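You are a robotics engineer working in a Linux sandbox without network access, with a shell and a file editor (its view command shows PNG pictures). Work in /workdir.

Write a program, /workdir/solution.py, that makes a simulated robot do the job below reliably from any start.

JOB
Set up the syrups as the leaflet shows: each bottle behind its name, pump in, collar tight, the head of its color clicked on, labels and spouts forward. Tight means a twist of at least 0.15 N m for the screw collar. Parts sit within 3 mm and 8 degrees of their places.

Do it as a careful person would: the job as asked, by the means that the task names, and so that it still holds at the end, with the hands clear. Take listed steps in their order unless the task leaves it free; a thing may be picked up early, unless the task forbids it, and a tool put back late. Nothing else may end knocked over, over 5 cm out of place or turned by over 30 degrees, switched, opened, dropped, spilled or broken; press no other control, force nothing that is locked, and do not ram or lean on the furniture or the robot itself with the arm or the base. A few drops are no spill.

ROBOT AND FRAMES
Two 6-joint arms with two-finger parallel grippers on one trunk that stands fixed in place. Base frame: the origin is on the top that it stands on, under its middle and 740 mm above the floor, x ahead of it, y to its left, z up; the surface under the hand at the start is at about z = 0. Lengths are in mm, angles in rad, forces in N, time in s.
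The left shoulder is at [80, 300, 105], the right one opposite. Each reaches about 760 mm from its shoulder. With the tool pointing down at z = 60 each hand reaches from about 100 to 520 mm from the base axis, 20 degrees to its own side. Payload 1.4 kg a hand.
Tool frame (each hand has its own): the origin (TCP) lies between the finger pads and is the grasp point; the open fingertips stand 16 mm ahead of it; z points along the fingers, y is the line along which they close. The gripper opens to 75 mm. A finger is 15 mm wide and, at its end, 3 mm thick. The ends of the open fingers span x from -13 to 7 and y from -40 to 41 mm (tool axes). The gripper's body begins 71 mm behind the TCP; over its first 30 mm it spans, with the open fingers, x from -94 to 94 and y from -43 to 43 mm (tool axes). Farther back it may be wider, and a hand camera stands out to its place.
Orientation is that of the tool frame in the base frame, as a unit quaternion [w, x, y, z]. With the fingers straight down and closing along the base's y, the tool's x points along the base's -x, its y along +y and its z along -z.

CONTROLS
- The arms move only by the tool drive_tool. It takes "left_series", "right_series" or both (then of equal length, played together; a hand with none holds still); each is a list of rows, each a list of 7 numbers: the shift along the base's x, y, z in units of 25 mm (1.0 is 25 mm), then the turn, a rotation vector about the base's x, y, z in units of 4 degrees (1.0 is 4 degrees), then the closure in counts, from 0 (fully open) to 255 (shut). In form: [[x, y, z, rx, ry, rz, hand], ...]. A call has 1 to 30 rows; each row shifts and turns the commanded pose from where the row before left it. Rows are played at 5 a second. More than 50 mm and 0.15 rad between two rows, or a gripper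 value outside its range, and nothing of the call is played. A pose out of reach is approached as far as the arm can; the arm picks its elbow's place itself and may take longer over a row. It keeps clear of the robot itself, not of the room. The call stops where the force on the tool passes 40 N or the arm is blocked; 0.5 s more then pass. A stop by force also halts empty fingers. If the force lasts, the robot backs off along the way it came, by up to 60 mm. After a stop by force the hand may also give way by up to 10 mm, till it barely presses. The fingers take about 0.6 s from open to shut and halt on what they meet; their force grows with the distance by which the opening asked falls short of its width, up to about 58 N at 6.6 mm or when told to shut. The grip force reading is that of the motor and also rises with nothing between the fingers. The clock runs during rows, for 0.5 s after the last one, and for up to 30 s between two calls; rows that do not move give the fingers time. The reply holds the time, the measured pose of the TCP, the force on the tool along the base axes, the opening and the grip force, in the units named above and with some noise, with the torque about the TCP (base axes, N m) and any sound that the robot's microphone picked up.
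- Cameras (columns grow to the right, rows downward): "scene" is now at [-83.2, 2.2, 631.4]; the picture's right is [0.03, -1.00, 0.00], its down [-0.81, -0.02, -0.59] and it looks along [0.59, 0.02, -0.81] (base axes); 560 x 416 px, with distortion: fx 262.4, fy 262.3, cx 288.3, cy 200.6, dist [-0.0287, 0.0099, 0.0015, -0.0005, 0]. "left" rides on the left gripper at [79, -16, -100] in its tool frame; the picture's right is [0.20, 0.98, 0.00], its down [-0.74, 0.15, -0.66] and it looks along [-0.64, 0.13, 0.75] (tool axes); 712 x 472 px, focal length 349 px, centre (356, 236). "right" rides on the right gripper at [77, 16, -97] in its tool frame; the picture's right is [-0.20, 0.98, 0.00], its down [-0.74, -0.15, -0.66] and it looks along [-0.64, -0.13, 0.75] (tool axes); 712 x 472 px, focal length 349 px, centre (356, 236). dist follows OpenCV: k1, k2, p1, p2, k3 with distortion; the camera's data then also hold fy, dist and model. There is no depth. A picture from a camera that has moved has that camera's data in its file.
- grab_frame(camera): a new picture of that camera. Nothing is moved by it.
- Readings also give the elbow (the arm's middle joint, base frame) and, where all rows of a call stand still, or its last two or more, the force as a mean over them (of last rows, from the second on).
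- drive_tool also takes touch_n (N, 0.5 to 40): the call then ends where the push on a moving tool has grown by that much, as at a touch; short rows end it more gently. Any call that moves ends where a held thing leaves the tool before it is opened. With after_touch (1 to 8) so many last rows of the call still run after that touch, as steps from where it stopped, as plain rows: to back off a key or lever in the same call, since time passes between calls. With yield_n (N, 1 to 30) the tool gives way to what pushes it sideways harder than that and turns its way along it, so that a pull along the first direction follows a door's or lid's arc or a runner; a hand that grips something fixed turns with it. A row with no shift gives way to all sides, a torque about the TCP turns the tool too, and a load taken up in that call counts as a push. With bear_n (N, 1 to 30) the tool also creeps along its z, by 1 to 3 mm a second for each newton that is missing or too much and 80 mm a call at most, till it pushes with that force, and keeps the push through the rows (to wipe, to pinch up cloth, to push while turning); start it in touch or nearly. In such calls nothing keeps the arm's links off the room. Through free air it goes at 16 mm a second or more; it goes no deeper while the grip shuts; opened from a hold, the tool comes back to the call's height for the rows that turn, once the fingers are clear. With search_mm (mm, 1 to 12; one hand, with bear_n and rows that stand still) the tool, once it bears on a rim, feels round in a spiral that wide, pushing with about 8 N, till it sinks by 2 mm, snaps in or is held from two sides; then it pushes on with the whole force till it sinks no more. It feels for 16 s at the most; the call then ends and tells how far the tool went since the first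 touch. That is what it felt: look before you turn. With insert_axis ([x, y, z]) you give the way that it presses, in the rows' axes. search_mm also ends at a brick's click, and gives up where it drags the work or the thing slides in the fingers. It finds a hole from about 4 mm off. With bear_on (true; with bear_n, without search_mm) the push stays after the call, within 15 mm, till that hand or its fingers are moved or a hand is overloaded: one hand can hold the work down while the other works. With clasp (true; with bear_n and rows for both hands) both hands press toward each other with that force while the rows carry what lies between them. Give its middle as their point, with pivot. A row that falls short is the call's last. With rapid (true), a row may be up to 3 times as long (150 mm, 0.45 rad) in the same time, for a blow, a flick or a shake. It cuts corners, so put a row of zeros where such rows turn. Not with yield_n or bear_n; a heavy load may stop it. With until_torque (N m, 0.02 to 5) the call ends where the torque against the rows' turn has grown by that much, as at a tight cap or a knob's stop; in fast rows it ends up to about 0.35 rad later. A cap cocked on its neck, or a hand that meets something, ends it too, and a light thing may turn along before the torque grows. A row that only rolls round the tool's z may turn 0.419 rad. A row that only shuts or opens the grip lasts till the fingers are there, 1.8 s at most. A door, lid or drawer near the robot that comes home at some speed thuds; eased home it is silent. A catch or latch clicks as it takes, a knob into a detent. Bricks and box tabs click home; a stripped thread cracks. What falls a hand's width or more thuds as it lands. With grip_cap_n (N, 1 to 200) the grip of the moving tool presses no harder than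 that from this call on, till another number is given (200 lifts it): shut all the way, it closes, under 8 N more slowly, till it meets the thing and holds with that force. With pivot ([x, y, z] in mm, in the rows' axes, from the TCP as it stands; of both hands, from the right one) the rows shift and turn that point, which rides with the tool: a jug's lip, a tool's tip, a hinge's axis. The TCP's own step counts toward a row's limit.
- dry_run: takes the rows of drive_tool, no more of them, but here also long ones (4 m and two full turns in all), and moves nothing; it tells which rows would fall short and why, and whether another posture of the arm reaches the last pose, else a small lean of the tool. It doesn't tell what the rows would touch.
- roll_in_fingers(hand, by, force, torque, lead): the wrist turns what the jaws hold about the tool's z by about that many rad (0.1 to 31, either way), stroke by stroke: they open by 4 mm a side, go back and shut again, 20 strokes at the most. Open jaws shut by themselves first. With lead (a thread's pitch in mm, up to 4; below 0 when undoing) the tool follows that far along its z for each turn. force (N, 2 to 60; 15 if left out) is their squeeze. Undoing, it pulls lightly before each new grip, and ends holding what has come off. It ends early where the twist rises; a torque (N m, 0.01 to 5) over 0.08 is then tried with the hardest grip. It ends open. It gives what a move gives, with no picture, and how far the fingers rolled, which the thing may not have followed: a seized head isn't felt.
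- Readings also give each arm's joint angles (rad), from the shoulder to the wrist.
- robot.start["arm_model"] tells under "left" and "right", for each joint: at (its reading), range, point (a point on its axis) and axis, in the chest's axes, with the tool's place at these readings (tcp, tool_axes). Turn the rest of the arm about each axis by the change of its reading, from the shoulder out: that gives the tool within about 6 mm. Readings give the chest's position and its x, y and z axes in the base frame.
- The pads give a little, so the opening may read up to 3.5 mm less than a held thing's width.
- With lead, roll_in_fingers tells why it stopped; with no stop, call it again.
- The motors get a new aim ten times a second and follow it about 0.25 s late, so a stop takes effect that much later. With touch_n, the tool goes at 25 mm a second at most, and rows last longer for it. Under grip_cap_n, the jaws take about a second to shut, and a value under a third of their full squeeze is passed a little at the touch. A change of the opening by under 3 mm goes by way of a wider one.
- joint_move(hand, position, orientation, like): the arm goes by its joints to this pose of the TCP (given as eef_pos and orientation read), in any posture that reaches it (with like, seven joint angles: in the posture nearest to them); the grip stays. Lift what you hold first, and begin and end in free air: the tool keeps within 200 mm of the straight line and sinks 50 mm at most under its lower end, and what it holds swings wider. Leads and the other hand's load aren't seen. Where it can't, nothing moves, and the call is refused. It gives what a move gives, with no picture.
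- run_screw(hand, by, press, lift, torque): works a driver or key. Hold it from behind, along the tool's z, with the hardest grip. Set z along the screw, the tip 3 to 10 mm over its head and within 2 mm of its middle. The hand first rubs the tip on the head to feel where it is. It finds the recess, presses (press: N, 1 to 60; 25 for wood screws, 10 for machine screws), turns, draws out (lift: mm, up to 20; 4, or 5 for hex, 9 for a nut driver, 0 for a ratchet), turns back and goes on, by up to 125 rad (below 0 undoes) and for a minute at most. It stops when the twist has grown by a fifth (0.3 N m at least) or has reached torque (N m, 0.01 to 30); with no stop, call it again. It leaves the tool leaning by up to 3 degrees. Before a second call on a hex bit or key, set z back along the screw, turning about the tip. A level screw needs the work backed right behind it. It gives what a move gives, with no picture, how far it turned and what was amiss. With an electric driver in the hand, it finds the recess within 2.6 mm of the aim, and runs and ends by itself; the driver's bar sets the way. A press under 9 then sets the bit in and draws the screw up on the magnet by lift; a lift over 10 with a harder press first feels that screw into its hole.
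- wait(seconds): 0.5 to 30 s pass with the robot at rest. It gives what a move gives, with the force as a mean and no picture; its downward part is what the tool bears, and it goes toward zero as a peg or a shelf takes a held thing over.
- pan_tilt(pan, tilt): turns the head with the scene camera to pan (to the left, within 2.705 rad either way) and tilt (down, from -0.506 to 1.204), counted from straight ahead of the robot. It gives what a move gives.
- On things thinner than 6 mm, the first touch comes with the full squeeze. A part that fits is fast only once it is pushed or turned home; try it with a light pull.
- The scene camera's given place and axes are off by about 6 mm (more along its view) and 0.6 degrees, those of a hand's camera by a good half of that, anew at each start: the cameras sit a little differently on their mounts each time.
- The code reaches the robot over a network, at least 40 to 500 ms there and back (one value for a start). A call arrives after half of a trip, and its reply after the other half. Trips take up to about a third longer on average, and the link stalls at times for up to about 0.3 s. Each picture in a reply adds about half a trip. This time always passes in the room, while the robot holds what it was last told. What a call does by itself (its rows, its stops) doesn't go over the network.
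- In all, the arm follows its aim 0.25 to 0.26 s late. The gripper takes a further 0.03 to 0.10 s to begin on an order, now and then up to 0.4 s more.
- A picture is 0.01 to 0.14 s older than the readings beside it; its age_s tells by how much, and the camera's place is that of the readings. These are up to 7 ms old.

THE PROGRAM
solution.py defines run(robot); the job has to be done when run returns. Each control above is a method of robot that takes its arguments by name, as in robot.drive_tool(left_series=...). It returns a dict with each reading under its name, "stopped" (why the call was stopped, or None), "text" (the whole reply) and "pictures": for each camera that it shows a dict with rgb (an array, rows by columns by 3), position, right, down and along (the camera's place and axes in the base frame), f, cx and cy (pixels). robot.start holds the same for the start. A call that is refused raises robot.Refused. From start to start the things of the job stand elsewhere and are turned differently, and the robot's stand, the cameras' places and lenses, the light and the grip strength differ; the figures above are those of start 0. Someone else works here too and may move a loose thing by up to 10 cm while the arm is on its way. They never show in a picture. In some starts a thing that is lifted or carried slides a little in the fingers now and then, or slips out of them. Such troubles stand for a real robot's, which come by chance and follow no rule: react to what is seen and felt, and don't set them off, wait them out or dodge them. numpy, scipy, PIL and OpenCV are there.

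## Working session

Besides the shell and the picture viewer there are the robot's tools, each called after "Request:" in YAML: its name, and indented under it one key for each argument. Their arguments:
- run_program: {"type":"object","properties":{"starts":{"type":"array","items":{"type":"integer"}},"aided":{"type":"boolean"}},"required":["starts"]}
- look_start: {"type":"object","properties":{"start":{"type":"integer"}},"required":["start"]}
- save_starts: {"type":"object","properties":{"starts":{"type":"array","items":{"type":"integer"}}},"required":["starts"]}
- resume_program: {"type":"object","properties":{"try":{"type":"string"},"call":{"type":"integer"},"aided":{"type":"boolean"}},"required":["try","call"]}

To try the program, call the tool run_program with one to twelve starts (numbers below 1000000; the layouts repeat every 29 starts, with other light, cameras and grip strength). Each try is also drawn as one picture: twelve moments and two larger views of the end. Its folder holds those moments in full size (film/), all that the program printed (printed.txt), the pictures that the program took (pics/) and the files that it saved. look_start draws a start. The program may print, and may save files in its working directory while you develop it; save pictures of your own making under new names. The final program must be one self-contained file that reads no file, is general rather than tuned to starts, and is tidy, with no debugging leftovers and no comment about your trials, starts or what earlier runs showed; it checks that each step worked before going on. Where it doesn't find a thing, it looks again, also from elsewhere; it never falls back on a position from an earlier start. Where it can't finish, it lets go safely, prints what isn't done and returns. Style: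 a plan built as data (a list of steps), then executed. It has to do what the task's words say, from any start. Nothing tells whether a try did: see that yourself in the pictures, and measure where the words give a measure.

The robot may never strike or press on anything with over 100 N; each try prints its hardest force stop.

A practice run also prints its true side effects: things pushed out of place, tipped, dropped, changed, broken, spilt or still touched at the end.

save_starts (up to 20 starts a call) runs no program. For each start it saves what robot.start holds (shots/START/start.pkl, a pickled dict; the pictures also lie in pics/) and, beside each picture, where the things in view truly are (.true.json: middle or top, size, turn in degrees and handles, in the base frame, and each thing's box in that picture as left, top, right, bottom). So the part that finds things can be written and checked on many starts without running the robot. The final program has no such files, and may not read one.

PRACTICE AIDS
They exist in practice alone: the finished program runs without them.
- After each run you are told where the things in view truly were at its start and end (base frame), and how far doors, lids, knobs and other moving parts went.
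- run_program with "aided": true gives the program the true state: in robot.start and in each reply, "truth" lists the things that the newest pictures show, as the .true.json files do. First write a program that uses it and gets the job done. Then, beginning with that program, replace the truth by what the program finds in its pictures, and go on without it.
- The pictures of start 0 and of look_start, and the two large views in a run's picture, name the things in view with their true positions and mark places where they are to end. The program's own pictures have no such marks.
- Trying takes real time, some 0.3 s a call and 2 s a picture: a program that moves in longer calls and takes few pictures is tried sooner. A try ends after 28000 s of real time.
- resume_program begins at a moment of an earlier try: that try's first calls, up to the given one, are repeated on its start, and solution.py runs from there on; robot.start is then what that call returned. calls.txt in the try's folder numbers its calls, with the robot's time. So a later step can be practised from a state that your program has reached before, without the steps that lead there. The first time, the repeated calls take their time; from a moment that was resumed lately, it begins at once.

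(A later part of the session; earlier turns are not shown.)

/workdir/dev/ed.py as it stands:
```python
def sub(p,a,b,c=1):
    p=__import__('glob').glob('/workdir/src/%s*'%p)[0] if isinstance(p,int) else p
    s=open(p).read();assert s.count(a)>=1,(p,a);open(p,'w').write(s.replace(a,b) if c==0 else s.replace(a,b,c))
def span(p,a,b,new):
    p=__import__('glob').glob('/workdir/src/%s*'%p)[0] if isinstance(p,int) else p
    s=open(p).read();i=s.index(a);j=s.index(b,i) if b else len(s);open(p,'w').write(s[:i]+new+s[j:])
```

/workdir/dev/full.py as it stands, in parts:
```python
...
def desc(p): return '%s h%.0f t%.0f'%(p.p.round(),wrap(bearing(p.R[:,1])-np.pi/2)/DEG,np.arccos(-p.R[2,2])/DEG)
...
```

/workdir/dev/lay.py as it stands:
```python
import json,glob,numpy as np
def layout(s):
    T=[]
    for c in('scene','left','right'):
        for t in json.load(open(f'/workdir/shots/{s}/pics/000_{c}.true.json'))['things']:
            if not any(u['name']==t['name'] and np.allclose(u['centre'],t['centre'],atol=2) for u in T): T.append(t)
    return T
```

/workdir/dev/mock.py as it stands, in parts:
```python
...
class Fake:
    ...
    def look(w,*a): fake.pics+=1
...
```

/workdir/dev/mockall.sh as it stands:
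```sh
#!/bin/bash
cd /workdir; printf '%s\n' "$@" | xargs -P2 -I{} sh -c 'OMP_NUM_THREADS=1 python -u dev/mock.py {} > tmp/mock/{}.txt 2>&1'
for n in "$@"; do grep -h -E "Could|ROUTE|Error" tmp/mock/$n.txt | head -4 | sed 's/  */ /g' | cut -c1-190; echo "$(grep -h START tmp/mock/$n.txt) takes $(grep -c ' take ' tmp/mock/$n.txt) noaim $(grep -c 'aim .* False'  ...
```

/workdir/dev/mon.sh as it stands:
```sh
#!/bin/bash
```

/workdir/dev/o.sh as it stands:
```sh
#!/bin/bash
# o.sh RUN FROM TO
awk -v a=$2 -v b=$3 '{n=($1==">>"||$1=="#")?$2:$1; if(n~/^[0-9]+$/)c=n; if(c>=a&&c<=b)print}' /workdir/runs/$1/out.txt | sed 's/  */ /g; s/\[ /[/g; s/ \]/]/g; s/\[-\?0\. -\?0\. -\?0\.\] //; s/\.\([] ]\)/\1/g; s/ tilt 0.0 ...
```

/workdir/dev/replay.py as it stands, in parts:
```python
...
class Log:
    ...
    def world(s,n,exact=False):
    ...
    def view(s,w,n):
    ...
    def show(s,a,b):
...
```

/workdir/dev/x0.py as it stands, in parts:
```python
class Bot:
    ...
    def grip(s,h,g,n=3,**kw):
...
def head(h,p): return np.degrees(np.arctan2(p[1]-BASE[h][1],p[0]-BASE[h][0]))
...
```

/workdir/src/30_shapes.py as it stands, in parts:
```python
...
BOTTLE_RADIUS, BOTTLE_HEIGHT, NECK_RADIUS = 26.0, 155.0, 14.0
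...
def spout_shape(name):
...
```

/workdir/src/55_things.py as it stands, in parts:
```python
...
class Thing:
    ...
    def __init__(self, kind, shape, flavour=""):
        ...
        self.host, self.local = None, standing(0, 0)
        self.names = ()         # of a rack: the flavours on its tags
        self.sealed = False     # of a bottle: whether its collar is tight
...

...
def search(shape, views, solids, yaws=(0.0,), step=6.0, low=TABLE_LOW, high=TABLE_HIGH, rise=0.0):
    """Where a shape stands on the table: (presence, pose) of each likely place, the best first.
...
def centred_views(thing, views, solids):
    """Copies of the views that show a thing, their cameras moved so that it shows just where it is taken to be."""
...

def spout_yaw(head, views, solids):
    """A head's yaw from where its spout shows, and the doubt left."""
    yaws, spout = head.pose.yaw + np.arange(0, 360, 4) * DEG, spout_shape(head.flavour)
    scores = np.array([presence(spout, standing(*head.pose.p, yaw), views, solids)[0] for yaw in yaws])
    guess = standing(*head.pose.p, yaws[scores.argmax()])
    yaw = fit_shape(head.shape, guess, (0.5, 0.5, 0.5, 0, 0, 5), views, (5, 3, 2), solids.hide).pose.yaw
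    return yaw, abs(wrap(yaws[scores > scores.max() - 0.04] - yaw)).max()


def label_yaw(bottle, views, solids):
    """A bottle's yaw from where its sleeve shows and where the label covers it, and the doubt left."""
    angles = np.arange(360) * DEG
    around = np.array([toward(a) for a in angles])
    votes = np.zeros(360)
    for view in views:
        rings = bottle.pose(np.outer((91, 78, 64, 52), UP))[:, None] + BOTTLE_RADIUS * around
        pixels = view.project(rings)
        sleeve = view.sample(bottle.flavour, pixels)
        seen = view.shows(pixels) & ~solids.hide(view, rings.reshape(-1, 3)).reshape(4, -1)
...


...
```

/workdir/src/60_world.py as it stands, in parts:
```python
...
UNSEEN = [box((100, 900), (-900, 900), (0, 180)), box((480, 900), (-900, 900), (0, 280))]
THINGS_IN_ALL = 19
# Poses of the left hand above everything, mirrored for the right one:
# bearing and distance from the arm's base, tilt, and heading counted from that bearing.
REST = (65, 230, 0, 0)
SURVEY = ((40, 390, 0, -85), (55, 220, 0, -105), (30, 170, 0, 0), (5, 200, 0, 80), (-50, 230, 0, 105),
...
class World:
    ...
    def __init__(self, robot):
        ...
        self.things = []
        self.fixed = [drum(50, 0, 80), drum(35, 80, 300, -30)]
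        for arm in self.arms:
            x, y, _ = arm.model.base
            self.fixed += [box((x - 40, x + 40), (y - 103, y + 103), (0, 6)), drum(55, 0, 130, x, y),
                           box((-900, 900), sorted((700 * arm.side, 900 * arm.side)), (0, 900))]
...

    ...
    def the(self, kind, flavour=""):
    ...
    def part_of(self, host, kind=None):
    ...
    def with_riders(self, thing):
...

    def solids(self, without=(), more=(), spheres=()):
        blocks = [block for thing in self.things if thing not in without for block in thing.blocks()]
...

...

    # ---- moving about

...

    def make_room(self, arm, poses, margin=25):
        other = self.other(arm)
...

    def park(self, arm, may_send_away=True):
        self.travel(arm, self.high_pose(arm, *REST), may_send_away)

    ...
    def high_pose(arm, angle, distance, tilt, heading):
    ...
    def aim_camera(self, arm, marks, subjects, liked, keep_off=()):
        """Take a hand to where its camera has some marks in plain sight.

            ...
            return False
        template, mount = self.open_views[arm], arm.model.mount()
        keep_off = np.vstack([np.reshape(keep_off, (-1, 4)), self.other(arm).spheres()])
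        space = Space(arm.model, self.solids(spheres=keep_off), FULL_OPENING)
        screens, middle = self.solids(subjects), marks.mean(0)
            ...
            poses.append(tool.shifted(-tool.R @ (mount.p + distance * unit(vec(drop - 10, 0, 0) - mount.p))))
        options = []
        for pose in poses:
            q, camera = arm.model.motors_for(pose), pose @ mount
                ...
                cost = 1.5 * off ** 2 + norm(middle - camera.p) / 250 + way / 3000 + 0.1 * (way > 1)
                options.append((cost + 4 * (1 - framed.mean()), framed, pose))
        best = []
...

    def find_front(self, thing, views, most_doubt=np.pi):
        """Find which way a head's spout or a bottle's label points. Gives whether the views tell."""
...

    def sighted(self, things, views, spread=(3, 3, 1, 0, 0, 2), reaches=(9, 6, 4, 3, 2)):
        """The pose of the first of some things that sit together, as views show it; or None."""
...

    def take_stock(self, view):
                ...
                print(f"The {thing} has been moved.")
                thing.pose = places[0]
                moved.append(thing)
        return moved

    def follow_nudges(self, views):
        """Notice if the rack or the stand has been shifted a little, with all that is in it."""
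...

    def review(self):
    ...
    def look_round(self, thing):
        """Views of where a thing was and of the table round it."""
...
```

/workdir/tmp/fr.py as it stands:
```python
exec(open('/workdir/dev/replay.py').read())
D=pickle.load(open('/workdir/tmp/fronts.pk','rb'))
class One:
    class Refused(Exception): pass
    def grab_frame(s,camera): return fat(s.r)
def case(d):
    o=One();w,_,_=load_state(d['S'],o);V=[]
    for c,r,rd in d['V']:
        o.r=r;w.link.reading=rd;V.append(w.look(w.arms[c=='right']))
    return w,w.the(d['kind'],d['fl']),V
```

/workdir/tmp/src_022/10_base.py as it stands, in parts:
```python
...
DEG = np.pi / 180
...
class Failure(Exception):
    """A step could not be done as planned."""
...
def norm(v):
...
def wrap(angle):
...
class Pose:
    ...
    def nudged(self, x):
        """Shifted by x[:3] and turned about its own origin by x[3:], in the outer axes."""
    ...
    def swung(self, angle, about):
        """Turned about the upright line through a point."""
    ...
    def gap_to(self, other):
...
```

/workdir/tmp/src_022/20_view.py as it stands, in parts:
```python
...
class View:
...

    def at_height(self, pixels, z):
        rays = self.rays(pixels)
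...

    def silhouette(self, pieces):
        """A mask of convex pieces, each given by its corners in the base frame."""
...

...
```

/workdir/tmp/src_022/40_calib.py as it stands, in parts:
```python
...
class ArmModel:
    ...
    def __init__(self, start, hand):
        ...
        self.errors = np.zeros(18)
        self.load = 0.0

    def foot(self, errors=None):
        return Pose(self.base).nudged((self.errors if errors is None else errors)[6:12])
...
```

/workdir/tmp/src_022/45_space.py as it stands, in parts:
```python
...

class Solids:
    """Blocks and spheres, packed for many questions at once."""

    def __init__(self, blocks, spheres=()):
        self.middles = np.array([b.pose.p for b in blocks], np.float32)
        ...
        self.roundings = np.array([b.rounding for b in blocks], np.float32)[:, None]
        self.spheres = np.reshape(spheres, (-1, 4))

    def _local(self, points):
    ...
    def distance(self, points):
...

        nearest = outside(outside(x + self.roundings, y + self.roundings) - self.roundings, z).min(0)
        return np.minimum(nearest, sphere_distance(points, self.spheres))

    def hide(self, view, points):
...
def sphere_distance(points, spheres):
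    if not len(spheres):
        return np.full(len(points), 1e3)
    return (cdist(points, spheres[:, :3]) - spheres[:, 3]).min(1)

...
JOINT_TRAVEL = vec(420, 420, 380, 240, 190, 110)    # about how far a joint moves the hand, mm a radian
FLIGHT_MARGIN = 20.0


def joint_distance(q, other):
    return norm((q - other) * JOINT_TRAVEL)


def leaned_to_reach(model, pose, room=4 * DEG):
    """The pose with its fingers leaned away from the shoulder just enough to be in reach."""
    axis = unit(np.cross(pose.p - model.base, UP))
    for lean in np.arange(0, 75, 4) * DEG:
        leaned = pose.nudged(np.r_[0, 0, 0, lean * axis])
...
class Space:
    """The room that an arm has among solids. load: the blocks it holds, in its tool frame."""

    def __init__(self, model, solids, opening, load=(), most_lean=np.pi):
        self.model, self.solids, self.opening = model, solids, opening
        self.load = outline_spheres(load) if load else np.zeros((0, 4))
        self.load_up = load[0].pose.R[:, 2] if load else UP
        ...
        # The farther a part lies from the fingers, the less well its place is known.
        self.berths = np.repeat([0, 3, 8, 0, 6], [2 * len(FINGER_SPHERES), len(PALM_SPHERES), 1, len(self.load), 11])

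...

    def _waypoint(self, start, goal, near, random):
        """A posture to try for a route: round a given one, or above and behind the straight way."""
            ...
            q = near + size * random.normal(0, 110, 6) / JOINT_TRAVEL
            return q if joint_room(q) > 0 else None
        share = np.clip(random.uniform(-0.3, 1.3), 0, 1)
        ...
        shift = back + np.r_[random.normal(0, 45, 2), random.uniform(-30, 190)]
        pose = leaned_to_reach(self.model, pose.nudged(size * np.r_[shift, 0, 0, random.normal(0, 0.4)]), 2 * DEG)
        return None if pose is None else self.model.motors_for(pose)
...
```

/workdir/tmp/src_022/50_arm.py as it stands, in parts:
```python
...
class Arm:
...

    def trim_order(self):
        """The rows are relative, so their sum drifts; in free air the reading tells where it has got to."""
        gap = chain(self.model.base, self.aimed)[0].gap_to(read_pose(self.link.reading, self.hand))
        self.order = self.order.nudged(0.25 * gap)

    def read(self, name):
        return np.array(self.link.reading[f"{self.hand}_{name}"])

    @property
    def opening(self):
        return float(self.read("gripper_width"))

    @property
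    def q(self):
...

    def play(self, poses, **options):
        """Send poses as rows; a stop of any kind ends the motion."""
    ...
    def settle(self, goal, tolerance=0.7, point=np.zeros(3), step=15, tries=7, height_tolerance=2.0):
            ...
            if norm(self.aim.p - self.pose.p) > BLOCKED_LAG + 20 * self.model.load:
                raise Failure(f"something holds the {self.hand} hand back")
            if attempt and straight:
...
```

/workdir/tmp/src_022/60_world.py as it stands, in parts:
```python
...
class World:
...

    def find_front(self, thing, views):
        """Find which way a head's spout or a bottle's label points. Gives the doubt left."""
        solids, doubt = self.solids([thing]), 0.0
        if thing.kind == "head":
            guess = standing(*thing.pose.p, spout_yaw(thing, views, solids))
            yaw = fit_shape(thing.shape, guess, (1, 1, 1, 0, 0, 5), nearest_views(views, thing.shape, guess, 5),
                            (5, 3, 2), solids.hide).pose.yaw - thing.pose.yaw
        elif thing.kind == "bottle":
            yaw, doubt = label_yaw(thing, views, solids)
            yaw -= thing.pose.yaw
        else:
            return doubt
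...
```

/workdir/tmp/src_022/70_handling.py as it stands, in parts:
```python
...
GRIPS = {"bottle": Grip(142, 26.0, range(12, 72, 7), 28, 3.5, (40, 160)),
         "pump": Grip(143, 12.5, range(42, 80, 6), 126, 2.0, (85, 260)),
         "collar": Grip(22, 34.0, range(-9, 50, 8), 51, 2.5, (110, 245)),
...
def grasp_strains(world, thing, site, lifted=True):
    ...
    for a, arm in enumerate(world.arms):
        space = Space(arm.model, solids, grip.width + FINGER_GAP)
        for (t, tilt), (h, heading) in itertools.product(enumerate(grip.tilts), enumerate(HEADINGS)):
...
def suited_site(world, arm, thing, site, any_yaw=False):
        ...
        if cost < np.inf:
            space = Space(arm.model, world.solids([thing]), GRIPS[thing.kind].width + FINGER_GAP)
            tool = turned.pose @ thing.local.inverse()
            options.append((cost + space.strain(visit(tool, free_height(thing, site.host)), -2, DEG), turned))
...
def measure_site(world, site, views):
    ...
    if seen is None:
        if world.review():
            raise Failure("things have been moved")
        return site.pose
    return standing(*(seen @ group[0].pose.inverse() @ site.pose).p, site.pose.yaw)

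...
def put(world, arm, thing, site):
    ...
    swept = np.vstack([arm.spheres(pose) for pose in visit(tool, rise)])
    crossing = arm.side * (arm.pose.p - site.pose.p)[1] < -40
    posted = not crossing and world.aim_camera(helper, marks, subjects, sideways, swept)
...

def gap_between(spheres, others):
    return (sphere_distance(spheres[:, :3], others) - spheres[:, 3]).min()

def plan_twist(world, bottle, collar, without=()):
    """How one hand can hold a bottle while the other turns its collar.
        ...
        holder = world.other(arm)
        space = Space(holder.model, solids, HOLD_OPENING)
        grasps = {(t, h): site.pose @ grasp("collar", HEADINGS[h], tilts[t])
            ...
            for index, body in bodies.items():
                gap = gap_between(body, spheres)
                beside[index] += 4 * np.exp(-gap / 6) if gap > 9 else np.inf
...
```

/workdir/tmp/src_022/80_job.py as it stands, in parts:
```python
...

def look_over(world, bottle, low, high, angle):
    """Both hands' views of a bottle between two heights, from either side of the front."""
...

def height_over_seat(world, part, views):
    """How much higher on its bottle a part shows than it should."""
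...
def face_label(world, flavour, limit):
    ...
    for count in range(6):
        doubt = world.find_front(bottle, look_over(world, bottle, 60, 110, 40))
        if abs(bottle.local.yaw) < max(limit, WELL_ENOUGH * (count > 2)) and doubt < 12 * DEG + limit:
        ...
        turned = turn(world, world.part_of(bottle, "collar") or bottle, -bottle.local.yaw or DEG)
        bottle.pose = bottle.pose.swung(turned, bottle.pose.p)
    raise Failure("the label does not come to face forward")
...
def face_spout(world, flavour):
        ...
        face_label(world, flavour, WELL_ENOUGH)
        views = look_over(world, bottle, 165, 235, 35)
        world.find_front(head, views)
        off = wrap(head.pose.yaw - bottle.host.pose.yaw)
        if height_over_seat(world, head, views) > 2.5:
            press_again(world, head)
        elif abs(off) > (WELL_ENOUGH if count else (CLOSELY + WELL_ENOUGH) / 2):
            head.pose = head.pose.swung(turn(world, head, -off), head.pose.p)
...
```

```bash
cd /workdir && python - <<'E'
exec(open('dev/ed.py').read())
# ---- arm-arm margins, snags
sub(40,'''        self.load = 0.0
''','''        self.load = 0.0
        self.snags = np.zeros((0, 6))   # the postures in which the arm has been stopped
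''')
sub(45,'''class Solids:
    """Blocks and spheres, packed for many questions at once."""

    def __init__(self, blocks, spheres=()):''','''class Solids:
    """Blocks, packed for many questions at once."""

    def __init__(self, blocks):''')
sub(45,'''        self.spheres = np.reshape(spheres, (-1, 4))
''','')
sub(45,'''        nearest = outside(outside(x + self.roundings, y + self.roundings) - self.roundings, z).min(0)
        return np.minimum(nearest, sphere_distance(points, self.spheres))
''','''        return outside(outside(x + self.roundings, y + self.roundings) - self.roundings, z).min(0)
''')
sub(45,'''    if not len(spheres):
        return np.full(len(points), 1e3)
''','')
sub(45,'''FLIGHT_MARGIN = 20.0

''','''FLIGHT_MARGIN = 20.0
# How far the robot's own control keeps the other arm from each sphere of a body.
ARM_BERTHS = np.r_[np.zeros(HAND_SPHERES - 7), 10, 20, 25, np.zeros(4), [25] * 3, [33] * 5, 40, [12] * 5]


def arm_gaps(body, others):
    """The clearance of each sphere of an arm from the other one; either may be given in several postures."""
    berths = np.maximum(np.resize(ARM_BERTHS, (len(body), 1)), np.resize(ARM_BERTHS, len(others)))
    return (cdist(body[:, :3], others[:, :3]) - others[:, 3] - berths).min(1) - body[:, 3]

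''')
span(45,'''    """The room that an arm has among solids.''','''        self.load = outline''','''    """The room that an arm has among solids and the other arm's spheres.

    load: the blocks that it holds, in its tool frame."""

    def __init__(self, model, solids, others, opening, load=(), most_lean=np.pi):
        self.model, self.solids, self.others, self.opening = model, solids, others, opening
''')
span(45,'''        self.berths = np.repeat''','''    def _waypoint''','''        self.berths = np.repeat([0, 3, 8, 6, 0], [2 * len(FINGER_SPHERES), len(PALM_SPHERES), 1, 11, len(self.load)])

    def gaps(self, q):
        """The clearance of each sphere of the arm and its load, and then from each snag."""
        tool, body = body_spheres(self.model, q, self.opening)
        load, upper_arm = np.c_[tool(self.load[:, :3]), self.load[:, 3]], body[-UPPER_ARM_SPHERES:]
        moving = np.r_[:len(body) - UPPER_ARM_SPHERES, -2, -1]
        spheres, carried = np.vstack([body[moving], load]), np.r_[-len(load):HAND_SPHERES]
        gaps = self.solids.distance(spheres[:, :3]) - self.berths
        gaps[FINGERTIPS:] = np.minimum(gaps, spheres[:, 2])[FINGERTIPS:]
        gaps[carried] = np.minimum(gaps[carried], sphere_distance(spheres[carried, :3], upper_arm))
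        apart = np.r_[arm_gaps(body, self.others)[moving], sphere_distance(load[:, :3], self.others)]
        upset = (tool.R @ self.load_up)[2] < np.cos(self.most_lean) - 1e-6
        return np.r_[np.minimum(gaps - spheres[:, 3], apart), joint_distance(q, self.model.snags) / 5] - 1e3 * upset

    def strain(self, poses, least_gap=0.0, least_room=3.5 * DEG):
        """A cost that grows as poses near a solid, a joint's end or a snag; infinite where they meet one."""
        room, gaps, snags = np.pi, 1e3, 1e3
        for pose in poses:
            q = self.model.motors_for(pose)
            room = min(room, joint_room(q))
            if room < least_room:
                return np.inf
            gaps, snags = np.minimum(gaps, self.gaps(q)), np.minimum(snags, joint_distance(q, self.model.snags))
            if gaps.min() < least_gap:
                return np.inf
        return np.sqrt(np.exp(-gaps / 4).sum()) + 2 * np.exp(-room / (5 * DEG)) + 4 * np.exp(-snags / 90).sum()

''')
sub(45,'return q if joint_room(q) > 0 else None','return q if joint_room(q) > 3 * DEG else None')
sub(45,'random.normal(0, 0.4)]), 2 * DEG)','random.normal(0, 0.4)]), 3 * DEG)')
# ---- arm
span(50,'    def trim_order','    def read(','''    def trim_order(self):
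        """The rows are relative, so their sum drifts; in free air the reading tells where it has got to."""
        gap = chain(self.model.base, self.aimed)[0].gap_to(read_pose(self.link.reading, self.hand))
        self.order = self.order.nudged(0.25 * gap)
        if norm(gap[:3]) > 8 or norm(gap[3:]) > 3 * DEG:
            self.take_reading_as_order()

    def snagged(self, why):
        """Note the posture as one to keep away from. Gives the failure to raise."""
        self.model.snags = np.vstack([self.model.snags, self.q])
        return Failure(f"the {self.hand} arm was stopped: {why}")

''')
span(50,'    def play','    def follow','''    def _send(self, angles, options):
        """Drive through joint angles. Gives those left over where a row fell short, which ends a call."""
        rows = [(k, row) for k, q in enumerate(angles) for row in self._rows(q)]
        for first in range(0, len(rows), 30):
            series = {self.hand + "_series": [row for _, row in rows[first:first + 30]]}
            reply = self.link.call("drive_tool", **series, **options)
            if reply["stopped"]:
                raise self.snagged(reply["stopped"])
            short = re.search(r"out of reach\\D*(\\d+)", reply["text"])
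            if short:
                return angles[rows[first + int(short[1]) - 1][0]:]
        return []

    def play(self, poses, **options):
        """Send poses as rows, once more from one that falls short. A stop ends the motion."""
        angles = [self.model.motors_for(pose) for pose in poses]
        if min(map(joint_room, angles)) < min(0, joint_room(self.aimed) - 0.005):
            raise Failure(f"a pose is out of the {self.hand} arm's reach")
        for _ in range(2):
            try:
                angles = self._send(angles, options)
            finally:
                if angles:
                    self.take_reading_as_order()
        if angles:
            raise self.snagged("it cannot reach a pose")

''')
sub(50,'raise Failure(f"something holds the {self.hand} hand back")','raise self.snagged("something holds the hand back")')
# ---- world
sub(60,'REST = (65, 230, 0, 0)','REST = (65, 270, 0, 0)')
sub(60,'[drum(50, 0, 80), drum(35, 80, 300, -30)]','[drum(50, 0, 80), drum(35, 80, 300, -30), box((-400, -35), (-90, 90), (0, 700))]')
sub(60,'(y - 103, y + 103), (0, 6))','(y - 103, y + 103), (0, 62))')
span(60,'    def solids(','    # ---- moving','''    def solids(self, without=(), more=()):
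        blocks = [block for thing in self.things if thing not in without for block in thing.blocks()]
        return Solids(self.fixed + self.unseen + blocks + list(more))

    def space(self, arm):
        """The room for an arm as it is now, with what it holds."""
        held = self.part_of(arm)
        space = partial(Space, arm.model, self.solids([held]), self.other(arm).spheres(), arm.opening)
        if held is None:
            return space()
        return space(held.blocks(held.local), held.pose.lean + 8 * DEG if held.kind == "bottle" else np.pi)

    def workspace(self, arm, solids, opening):
        """The room for an empty hand among solids once the other one is at rest."""
        other = self.other(arm)
        return Space(arm.model, solids, other.spheres(self.high_pose(other, *REST)), opening)

''')
span(60,'    def make_room','    def park','''    def make_room(self, arm, poses, margin=20):
        """Send the other arm to rest if it is too near some poses, or if the two would cross."""
        other = self.other(arm)
        crossed = arm.side * (other.pose.p - poses[0].p)[1] > CROSSING
        if crossed or arm_gaps(np.vstack([arm.spheres(pose) for pose in poses]), other.spheres()).min() < margin:
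            self.park(other, False)

''')
sub(60,'THINGS_IN_ALL = 19\n','THINGS_IN_ALL = 19\nCROSSING = 40.0     # how far a hand may pass the other one toward that one\'s side\n')
sub(60,'Space(arm.model, self.solids(spheres=keep_off), FULL_OPENING)','Space(arm.model, self.solids(), keep_off, FULL_OPENING)')
sub(60,'''                options.append((cost + 4 * (1 - framed.mean()), framed, pose))''','''                crossed = arm.side * (other_hand - pose.p)[1] > CROSSING
                options.append((cost + 4 * (1 - framed.mean()) + 2 * crossed, framed, pose))''')
sub(60,'template, mount = self.open_views[arm], arm.model.mount()','template, mount, other_hand = self.open_views[arm], arm.model.mount(), self.other(arm).pose.p')
span(60,'    def find_front','    def sighted','''    def find_front(self, thing, views):
        """Find which way a head's spout or a bottle's label points. Gives the doubt left."""
        reader, solids = {"head": spout_yaw, "bottle": label_yaw}.get(thing.kind), self.solids([thing])
        views = centred_views(thing, views, solids) if reader else []
        if not views:
            return np.pi
        yaw, doubt = reader(thing, views, solids)
        thing.pose = thing.pose.swung(yaw - thing.pose.yaw, thing.pose.p)
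        return doubt

''')
sub(60,'''                thing.pose = places[0]
''','''                thing.pose = places[0]
                self.find_front(thing, [view] * (thing.kind == "head"))
''')
# ---- handling
sub(70,'"pump": Grip(143,','"pump": Grip(146,')
sub(70,'Space(arm.model, solids, grip.width + FINGER_GAP)','world.workspace(arm, solids, grip.width + FINGER_GAP)')
sub(70,'''    options = []
    for angle in HEADINGS:''','''    space, options = world.workspace(arm, world.solids([thing]), GRIPS[thing.kind].width + FINGER_GAP), []
    for angle in HEADINGS:''')
sub(70,'''            space = Space(arm.model, world.solids([thing]), GRIPS[thing.kind].width + FINGER_GAP)
''','')
sub(70,'site.pose.p)[1] < -40','site.pose.p)[1] < -CROSSING')
span(70,'def gap_between','def plan_twist','')
sub(70,'Space(holder.model, solids, HOLD_OPENING)','world.workspace(holder, solids, HOLD_OPENING)')
sub(70,'gap = gap_between(body, spheres)','gap = arm_gaps(body, spheres).min()')
# ---- job
span(80,'def look_over','def height_over_seat','''def read_front(world, thing, bottle, low, high):
    """Look at a bottle between two heights, from ever other sides, until a thing's front is plain.

    Gives how far that is from facing forward, and the views."""
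    empty_hands(world)
    views, front = [], bottle.host.pose.yaw
    marks = column_marks(bottle.pose.p, low, high, BOTTLE_RADIUS)
    for count, angle in enumerate((38, 60, 15)):
        for arm in world.arms:
            if count:
                world.park(world.other(arm))
            if world.aim_camera(arm, marks, world.with_riders(bottle), [front - arm.side * angle * DEG]):
                views.append(world.look(arm))
        confirm(world, bottle, views[-2:])
        doubt, off = world.find_front(thing, views), wrap(thing.pose.yaw - front)
        if doubt < 6 * DEG + 0.4 * abs(off):
            return off, views
    raise Failure(f"the front of the {thing} does not show")


''')
span(80,'''        doubt = world.find_front(bottle, look_over''','''        bottle.pose = bottle.pose.swung(turned''','''        off, _ = read_front(world, bottle, bottle, 60, 110)
        if abs(off) < max(limit, WELL_ENOUGH * (count > 2)):
            return
        turned = turn(world, world.part_of(bottle, "collar") or bottle, -off)
''')
sub(80,'''        views = look_over(world, bottle, 165, 235, 35)
        world.find_front(head, views)
        off = wrap(head.pose.yaw - bottle.host.pose.yaw)
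''','''        off, views = read_front(world, head, bottle, 165, 235)
''')
sub(80,'elif abs(off) > (WELL_ENOUGH if count else (CLOSELY + WELL_ENOUGH) / 2):','elif abs(off) > WELL_ENOUGH:')
E
grep -n "Space(\|spheres=\|gap_between\|look_over" src/*.py dev/mock.py dev/full.py
```

```text
src/60_world.py:67:        return Space(arm.model, solids, other.spheres(self.high_pose(other, *REST)), opening)
src/60_world.py:133:        space = Space(arm.model, self.solids(), keep_off, FULL_OPENING)
```

```bash
cd /workdir && python - <<'E'
exec(open('dev/ed.py').read())
sub(60,'''                self.find_front(thing, [view] * (thing.kind == "head"))
''','')
sub(45,'10, 20, 25, np.zeros(4),','10, 20, 25, 0, 0, 0, 5,')
E
cat > tmp/hd.py <<'E'
exec(open('/workdir/dev/replay.py').read())
R=[];H=[]
for run in sys.argv[1:]:
    L=Log(run)
    for line in open(f'runs/{run}/out.txt'):
        m=re.match(r'\s+(\d+) confirm (\w+) head .*yaw (\S+)/(\S+)\]',line)
        if m:
            n=int(m[1]);w=L.world(n-1);t=w.the('head',m[2])
            if t.host: continue
            v=L.view(w,n);u=min([u for u in v.truth if 'head' in u['name']],key=lambda u:norm(t.pose.p-u['centre']))
            if norm(t.pose.p-u['centre'])>35: continue
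            d=w.find_front(t,[v]);e=wrap(t.pose.yaw-float(m[4])*DEG)/DEG;R.append((e,d/DEG))
            if abs(e)>4 or d>10*DEG: print(run,n,m[2],'true',m[4],'err %.1f doubt %.0f'%(e,d/DEG),desc(v.tool))
R=np.array(R);print(len(R),np.percentile(abs(R),(50,90,99),axis=0).T)
E
python tmp/hd.py $(cd runs; ls -d 022_* 020_*)
```

```text
020_start0 1404 lavender true 96 err -166.4 doubt 46 [210.  46.  23.] h96 t39
020_start0 1437 mint true 93 err 163.2 doubt 167 [ 195. -161.   22.] h103 t39
020_start0 1479 raspberry true -135 err -151.7 doubt 168 [153. 111.  22.] h-134 t39
020_start14 1468 raspberry true -125 err -155.8 doubt 1 [164. -14.  23.] h-125 t48
020_start14 1508 lemon true -9 err 12.4 doubt 29 [204. -81.  69.] h-20 t39
020_start14 1510 lemon true -9 err -0.6 doubt 144 [239. -93.  21.] h-20 t39
020_start20 1409 raspberry true 54 err -54.5 doubt 4 [84. 44. 74.] h-2 t15
020_start20 1411 raspberry true 54 err -54.4 doubt 0 [92. 46. 23.] h-4 t15
022_start20 1208 mint true 0 err -156.4 doubt 172 [ 288. -446.   59.] h10 t47
022_start20 1211 mint true 0 err 174.5 doubt 22 [ 330. -443.   23.] h9 t47
022_start20 1296 lemon true -1 err 158.7 doubt 38 [328. 288.  59.] h-10 t47
022_start20 1298 lemon true -1 err 163.6 doubt 29 [368. 279.  22.] h-10 t47
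022_start32 1014 mint true 70 err -173.1 doubt 177 [ 235. -243.   21.] h70 t39
022_start32 1116 lemon true 0 err 164.5 doubt 36 [ 329. -326.   58.] h10 t47
022_start32 1118 lemon true 0 err -164.7 doubt 1 [ 370. -323.   22.] h9 t47
022_start33 1074 lavender true 0 err -0.3 doubt 148 [329. 373.  61.] h-20 t47
022_start33 1077 lavender true 0 err -177.6 doubt 38 [367. 362.  20.] h-20 t47
022_start33 1161 lemon true -2 err -16.1 doubt 26 [332. 287.  63.] h-10 t39
022_start33 1163 lemon true -2 err -0.2 doubt 14 [366. 280.  22.] h-12 t39
022_start36 1004 lavender true -37 err 11.0 doubt 4 [242. -56.  23.] h-28 t31
022_start36 1035 mint true 1 err -0.5 doubt 20 [ 332. -320.   66.] h0 t39
022_start36 1037 mint true 1 err 0.4 doubt 17 [ 368. -321.   23.] h0 t39
022_start36 1068 raspberry true 0 err 15.8 doubt 20 [228.  25.  65.] h10 t39
022_start36 1070 raspberry true 0 err -5.3 doubt 1 [262.  31.  25.] h10 t39
022_start36 1100 lemon true -1 err -157.2 doubt 38 [ 329. -406.   61.] h10 t47
022_start36 1102 lemon true -1 err -159.5 doubt 36 [ 369. -402.   23.] h10 t47
022_start41 1064 mint true 22 err 14.8 doubt 2 [ 150. -155.   67.] h32 t39
022_start41 1074 lemon true 0 err -18.8 doubt 31 [334. 326.  64.] h-11 t39
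022_start41 1078 lemon true 0 err -8.0 doubt 20 [368. 321.  22.] h-12 t38
022_start41 1111 mint true 22 err 14.2 doubt 1 [ 152. -158.   65.] h30 t39
022_start41 1162 mint true 22 err 14.6 doubt 0 [ 153. -155.   64.] h29 t40
022_start41 1169 mint true 22 err 13.8 doubt 23 [ 153. -158.   62.] h29 t39
022_start41 1175 mint true 22 err 14.8 doubt 24 [ 153. -158.   63.] h29 t39
022_start44 1177 mint true 10 err 16.6 doubt 1 [165. -85.  63.] h20 t39
022_start44 1180 mint true 10 err 146.2 doubt 150 [198. -70.  22.] h19 t39
022_start48 1166 raspberry true 0 err 158.6 doubt 175 [327. 286.  60.] h-10 t47
022_start48 1168 raspberry true 0 err 163.1 doubt 1 [369. 282.  22.] h-11 t47
022_start48 1214 lemon true 1 err -164.5 doubt 0 [ 370. -321.   23.] h20 t47
022_start50 1097 raspberry true -17 err -19.2 doubt 1 [182.  77.  22.] h-36 t39
022_start51 1125 mint true -23 err 16.1 doubt 20 [ 233. -148.   66.] h-13 t39
022_start51 1128 mint true -23 err -5.1 doubt 153 [ 267. -158.   23.] h-15 t40
022_start51 1200 lemon true 0 err 0.7 doubt 19 [373. 280.  64.] h0 t39
022_start51 1202 lemon true 0 err -139.1 doubt 155 [409. 282.  23.] h1 t39
022_start56 1010 lavender true -1 err 165.3 doubt 39 [ 328. -407.   60.] h10 t47
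022_start56 1012 lavender true -1 err -167.8 doubt 24 [ 370. -399.   24.] h8 t47
022_start56 1091 mint true 56 err -0.6 doubt 180 [ 250. -218.   24.] h76 t48
140 [[  0.59 158.65 173.96]
 [  2.01  38.31 176.31]]
```

```bash
cd /workdir && python - <<'E'
exec(open('dev/ed.py').read())
span(55,'def spout_yaw','def label_yaw','''def spout_yaw(head, views, solids):
    """A head's yaw from where its spout stands out from its body, and the doubt left."""
    yaws, spout = head.pose.yaw + np.arange(0, 360, 4) * DEG, spout_shape(head.flavour)
    body = Solids(head.blocks()[:1])

    def unclear(view, points):
        eye = SimpleNamespace(camera=view.camera, arms=view.arms[:0])
        return solids.hide(view, points) | body.hide(eye, 2 * points - view.camera.p)

    met, seen = np.sum([[edge_evidence(view, spout, standing(*head.pose.p, yaw), 2.5, unclear) for yaw in yaws]
                        for view in views], 0)[..., 0].T
    scores = met - 0.25 * seen
    guess = standing(*head.pose.p, yaws[scores.argmax()])
    yaw = fit_shape(head.shape, guess, (0.5, 0.5, 0.5, 0, 0, 5), views, (5, 3, 2), solids.hide).pose.yaw
    return yaw, abs(wrap(yaws[scores >= scores.max() - 0.05] - yaw)).max()


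''')
E
python tmp/hd.py $(cd runs; ls -d 022_* 020_*) | awk '$9<25 || NF<9' & python tmp/fr_ev.py head; wait
```

```text
head 70 new [0.32 0.89 1.05] old [ 1.55  8.24 12.47] doubt [1.76 3.84 4.36] -0.08010247061185877
020_start14 1465 raspberry true -125 err -154.4 doubt 2 [186.  21.  62.] h-126 t47
020_start20 1409 raspberry true 54 err -54.5 doubt 4 [84. 44. 74.] h-2 t15
020_start20 1411 raspberry true 54 err -58.4 doubt 4 [92. 46. 23.] h-4 t15
022_start20 1296 lemon true -1 err 158.6 doubt 2 [328. 288.  59.] h-10 t47
022_start32 978 lavender true -28 err 151.3 doubt 0 [261. -27.  21.] h-27 t39
022_start32 1116 lemon true 0 err -157.6 doubt 2 [ 329. -326.   58.] h10 t47
022_start32 1118 lemon true 0 err -9.7 doubt 22 [ 370. -323.   22.] h9 t47
022_start33 1074 lavender true 0 err 146.5 doubt 3 [329. 373.  61.] h-20 t47
022_start36 1100 lemon true -1 err -156.8 doubt 2 [ 329. -406.   61.] h10 t47
022_start48 1166 raspberry true 0 err 158.6 doubt 2 [327. 286.  60.] h-10 t47
022_start56 1010 lavender true -1 err -156.7 doubt 1 [ 328. -407.   60.] h10 t47
140 [[  0.54 151.79 165.62]
 [  0.81 168.1  179.98]]
```

```bash
cd /workdir && python - <<'E'
exec(open('dev/ed.py').read())
sub(80,'''    views, front = [], bottle.host.pose.yaw
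''','''    views, front, expected = [], bottle.host.pose.yaw, thing.pose.yaw
''')
sub(80,'''        if doubt < 6 * DEG + 0.4 * abs(off):
''','''        surprising = not count and abs(wrap(thing.pose.yaw - expected)) > 30 * DEG
        if doubt < 6 * DEG + 0.4 * abs(off) and not surprising:
''')
sub(55,'''        self.names = () ''','''        self.moved = False      # whether someone has moved it since its front was seen
        self.names = () ''')
sub(60,'''                thing.pose = places[0]
''','''                thing.pose, thing.moved = places[0], True
''')
sub(60,'''        thing.pose = thing.pose.swung(yaw - thing.pose.yaw, thing.pose.p)
''','''        thing.pose, thing.moved = thing.pose.swung(yaw - thing.pose.yaw, thing.pose.p), False
''')
sub(70,'''        world.review()
        leaves =''','''        world.review()
        if things[0].kind == "head" and things[0].moved:
            world.find_front(things[0], world.look_round(things[0]))
        leaves =''')
span(20,'    def at_height','    def silhouette','')
E
grep -n "misfit\|at_height" src/*.py; pkill -f mon.sh; mkdir -p tmp/routes; timeout 570 dev/mockall.sh 20 4 12 27 0 3
```

```text
src/40_calib.py:231:    def misfit(self):
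 ROUTE 20 1 right True 2.1s ['attempt', 'tighten_collar', 'travel', 'fly'] [388. 183. 68.] head 104 tilt 50 -> [240. -13. 117.] head 16 tilt 90
START 20 clock 1086 calls 513 pics 249 cpu 97 takes 18 noaim 1 strokes 30 60 70 60
START 4 clock 1209 calls 562 pics 263 cpu 102 takes 19 noaim 1 strokes 60 70 60 30
START 12 clock 1005 calls 458 pics 240 cpu 93 takes 18 noaim 2 strokes 60 70 60 40
START 27 clock 999 calls 445 pics 244 cpu 87 takes 19 noaim 2 strokes 30 40 50 70
START 0 clock 971 calls 431 pics 234 cpu 89 takes 17 noaim 1 strokes 50 50 50 50
START 3 clock 1022 calls 483 pics 246 cpu 79 takes 17 noaim 1 strokes 30 50 30 80
```

```bash
cd /workdir && for n in 20 33 41 56 32; do echo $n $(grep "twist plan (" runs/022_start$n/out.txt | sed 's/  */ /g; s/.*twist plan//' | sort -u | head -5); done; grep -h twist tmp/mock/{20,4,12,27,3}.txt | sed 's/  */ /g'; nohup dev/mockall.sh 1 2 5 6 7 8 9 10 11 13 14 15 16 17 18 19 21 22 23 24 25 26 28 > tmp/mockall.txt 2>&1 &
```

```text
20 ('left', '[277. 5. 182.] h-22 t39', -80, '[277. 3. 117.] h16 t90') ('right', '[ 279. -158. 182.] h77 t39', -60, '[ 277. -155. 117.] h-16 t90') ('right', '[278. 82. 182.] h82 t39', -60, '[278. 86. 102.] h-80 t83') ('right', '[279. -78. 182.] h96 t39', -70, '[277. -75. 117.] h-16 t90')
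33 ('left', '[270. -61. 182.] h-27 t31', -60, '[272. -65. 102.] h80 t83') ('left', '[271. 98. 182.] h-21 t39', -70, '[271. 97. 117.] h16 t90') ('right', '[273. 175. 182.] h84 t39', -30, '[273. 179. 117.] h-56 t83') ('right', '[274. 15. 182.] h105 t39', -80, '[271. 18. 117.] h-16 t90')
41 ('left', '[278. 54. 182.] h-20 t39', -80, '[278. 52. 117.] h16 t90') ('right', '[ 280. -110. 182.] h87 t31', -60, '[ 278. -107. 102.] h-16 t83') ('right', '[280. 131. 182.] h81 t47', -30, '[280. 135. 117.] h-64 t83') ('right', '[281. -30. 182.] h102 t39', -80, '[278. -27. 117.] h-16 t90')
56 ('left', '[344. 222. 182.] h-21 t39', -40, '[344. 220. 117.] h15 t90') ('left', '[353. 140. 182.] h-26 t47', -60, '[353. 138. 127.] h13 t95') ('left', '[357. 220. 182.] h-23 t39', -40, '[357. 218. 117.] h13 t90') ('left', '[368. -1. 182.] h-32 t39', -60, '[368. -3. 117.] h8 t90') ('right', '[ 370. -165. 182.] h73 t39', -50, '[ 368. -162. 117.] h-8 t95')
32 ('right', '[ 386. -211. 182.] h58 t39', -40, '[ 385. -209. 117.] h-16 t95') ('right', '[ 387. -131. 182.] h82 t47', -50, '[ 385. -129. 117.] h-8 t95') ('right', '[386. -52. 182.] h81 t39', -50, '[385. -49. 127.] h0 t95') ('right', '[386. 28. 182.] h78 t39', -70, '[386. 33. 117.] h-72 t90')
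 twist left tilt 39 from -52 stroke -30 | hold [ 280. -163. 118.] head 56 tilt 83
 twist right tilt 39 from 88 stroke -60 | hold [280. -80. 118.] head -16 tilt 90
 twist left tilt 39 from -32 stroke -70 | hold [280. -2. 116.] head 16 tilt 90
 twist right tilt 39 from 79 stroke -60 | hold [283. 80. 104.] head -80 tilt 83
 twist left tilt 39 from -21 stroke -60 | hold [280. -64. 102.] head 79 tilt 83
 twist right tilt 39 from 100 stroke -70 | hold [279. 17. 117.] head -16 tilt 90
 twist left tilt 39 from -30 stroke -60 | hold [279. 97. 118.] head 16 tilt 90
 twist right tilt 39 from 80 stroke -30 | hold [280. 180. 117.] head -55 tilt 82
 twist right tilt 39 from 90 stroke -60 | hold [ 284. -102. 116.] head -17 tilt 90
 twist right tilt 39 from 101 stroke -70 | hold [284. -22. 117.] head -16 tilt 90
 twist left tilt 39 from -30 stroke -60 | hold [284. 57. 116.] head 17 tilt 90
 twist right tilt 39 from 79 stroke -40 | hold [285. 138. 103.] head -64 tilt 83
 twist right tilt 47 from 71 stroke -30 | hold [ 373. -166. 118.] head -8 tilt 95
 twist right tilt 39 from 82 stroke -40 | hold [373. -86. 117.] head -8 tilt 90
 twist left tilt 39 from -41 stroke -50 | hold [373. -6. 115.] head 8 tilt 90
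 twist right tilt 39 from 81 stroke -70 | hold [373. 76. 117.] head -72 tilt 90
 twist right tilt 47 from 60 stroke -30 | hold [ 369. -213. 116.] head -16 tilt 95
 twist right tilt 39 from 80 stroke -50 | hold [ 369. -134. 127.] head -8 tilt 95
 twist right tilt 39 from 79 stroke -30 | hold [368. -54. 116.] head -1 tilt 90
 twist right tilt 47 from 79 stroke -80 | hold [369. 28. 117.] head -80 tilt 90
```

```bash
cd /workdir && pkill -f mockall; pkill xargs; pkill -f mock.py; python - <<'E'
exec(open('dev/ed.py').read())
span(45,"# How far the robot's own control","    return (cdist(body",'''# How far the robot's own control keeps the other arm from each sphere of a body; it leaves the camera out.
ARM_BERTHS = np.r_[np.zeros(HAND_SPHERES - 7), 10, 20, 25, [np.nan] * 4, [25] * 3, [33] * 5, 40, [12] * 5]


def arm_gaps(body, others):
    """The clearance of each sphere of an arm from the other one; either may be given in several postures."""
    berths = np.nan_to_num(np.maximum(np.resize(ARM_BERTHS, (len(body), 1)), np.resize(ARM_BERTHS, len(others))))
''')
span(40,'\n    def misfit','','')
E
tail -12 src/40_calib.py | cat -A | tail -4 | cut -c1-100; nohup dev/mockall.sh $(seq 0 28) > tmp/mockall.txt 2>&1 &
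```

```text
            view.tool = view.camera @ view.model.mount().inverse()$
        for k, thing in enumerate(things):$
            x, y, turn = change[things_at + 3 * k:][:3]$
            thing.pose = thing.pose.nudged(vec(x, y, 0, 0, 0, turn))$
```

```bash
cd /workdir && cat dev/mk.py; grep -h -B6 -A6 " hunt " runs/022_start{20,36,41}/out.txt | sed 's/  */ /g' | grep -v "^ #.*stops so" | grep -B5 -A6 "left the\|slip\|thud" | cut -c1-200 | head -70
```

```text
import sys,glob,pickle,base64,zlib
src=''.join(open(f).read() for f in sorted(glob.glob('/workdir/src/*.py')))
if sys.argv[1:]!=['final']:
    src+='\n'+open('/workdir/dev/spy.py').read()+open('/workdir/dev/full.py').read()
    src+='BUILT=%d\n'%__import__('time').time()
    if len(sys.argv)>2:
        exec(open('/workdir/dev/tools.py').read())
        S=[r for n,k,r in load(sys.argv[1]) if n=='state' and r['call']==int(sys.argv[2])][-1]
        src+='RESUME=%r\nSTEPS=%s\n'%(base64.b64encode(zlib.compress(pickle.dumps(S))),sys.argv[3] if len(sys.argv)>3 else 99)
open('/workdir/solution.py','w').write(src)
 150 confirm raspberry bottle [ 0.8 -0.5 0.4] [ 0. 0. -0.] [err [-5.2 4. -0.1] tilt 0.0/0.0 yaw 4/3]
 154 confirm raspberry bottle [-0. -0.1 0.5] [ 0. 0. -0.] [err [-5.2 3.8 -0. ] tilt 0.0/0.0 yaw 4/3]
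 155 closed 26.5 [0.6 0.1 1. ] [-0.3 0.2 0. ]
 157 aim right True dist 240 off 27 elev -5
 # 159 ['stopped in row 8 (left hand): the held thing left the tool; the commanded pose is now the measured one']
Could not stand the raspberry bottle behind its name: the left arm stopped: stopped in row 8 (left hand): the held thing left the tool; the commanded pose is now the measured one.
 162 hunt raspberry bottle [325. 220. 51.]
 165 aim left True dist 313 off 14 elev 24
 166 aim right True dist 310 off 5 elev 25
 169 front raspberry bottle -8.0 doubt 2 [err [-4.6 5.6 -0.5] tilt 0.0/0.0 yaw -8/-8]
 169 found raspberry bottle None [311. 308. 0.] [err [-4.6 5.6 -0.5] tilt 0.0/0.0 yaw -8/-8]
>> 169 t=291 cpu=125 wall=1002 stand the lemon bottle behind its name
```

```bash
cd /workdir && grep -l "left the tool" runs/*/out.txt; python - <<'E' | sed 's/  */ /g' | cut -c1-220
exec(open('/workdir/dev/replay.py').read())
import subprocess
for f in subprocess.getoutput('grep -l "left the tool" runs/*/out.txt').split():
    run=f.split('/')[1]
    try: L=Log(run)
    except Exception as e: print(run,'no log');continue
    for n,(c,k,r) in L.calls.items():
        if 'left the tool' in r['text']:
            print(run);L.show(n-1,n)
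            print(*[l for l in subprocess.getoutput(f'dev/o.sh {run} {n} {n+25}').split('\n') if 'hunt' in l or 'found' in l][:2],sep='\n')
E
```

```text
runs/020_start20/out.txt
runs/022_start20/out.txt
runs/022_start36/out.txt
runs/022_start41/out.txt
020_start20
79 grab_frame {'camera': 'scene'}
80 r 20 [ 41. -360.3 23.9] 255 -> [241.8 118.9 225.2] h58 t54 w 0.0 F [-2.7 -4.5 -4.2] q [68.8 3. 92. 28.5 8.8 5. ] stopped in row 8 (right hand): the held thing left the tool; the commanded pose is now the measured one

022_start20
158 grab_frame {'camera': 'right'}
159 l 18 [ -32.8 -318.4 33.1] 255 -> [342.8 211.3 192.7] h-31 t53 w 0.0 F [2.1 3.3 1.8] q [-10.3 -27.8 123.1 34.2 17.2 12.3] stopped in row 8 (left hand): the held thing left the tool; the commanded pose is now the measu
 162 hunt raspberry bottle [325 220 51]
 169 found raspberry bottle None [311 308 0] [err [-4.6 5.6 -0.5] yaw -8/-8]
022_start36
344 r 2 [-0.1 0.8 0. ] 134 -> [ 477.4 -371.7 150.5] h-14 t54 w 35.9 F [ 4.6 -0.5 0.6] q [ -8.8 -4.3 116.9 10.7 3.7 3.3] 
345 r 3 [-0. 0. -0.] 255 -> [ 480.1 -372. 153.4] h-14 t55 w 12.3 F [-0.1 -0.2 -0.9] q [ -8.7 -4.4 117. 9.6 3.9 3.4] stopped in row 1 (right hand): the held thing left the tool; the commanded pose is now the measured one

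022_start41
467 r 2 [-0.6 0.7 -0.2] 134 -> [ 418.7 -241.2 150.4] h7 t48 w 35.4 F [-0.7 -1.3 -0.9] q [ 9.6 -15.8 122.5 20.5 1.7 6.2] 
468 r 3 [-0. -0. -0.] 255 -> [ 421.5 -241. 152.6] h7 t49 w 12.3 F [-0.2 -1.3 -0.3] q [ 9.7 -15.8 122.6 19.6 2. 6.2] stopped in row 1 (right hand): the held thing left the tool; the commanded pose is now the measured one
```

```bash
cd /workdir && sleep 560; cat tmp/mockall.txt; ls -t tmp/mock | head -2
```

```text
10.txt
11.txt
```

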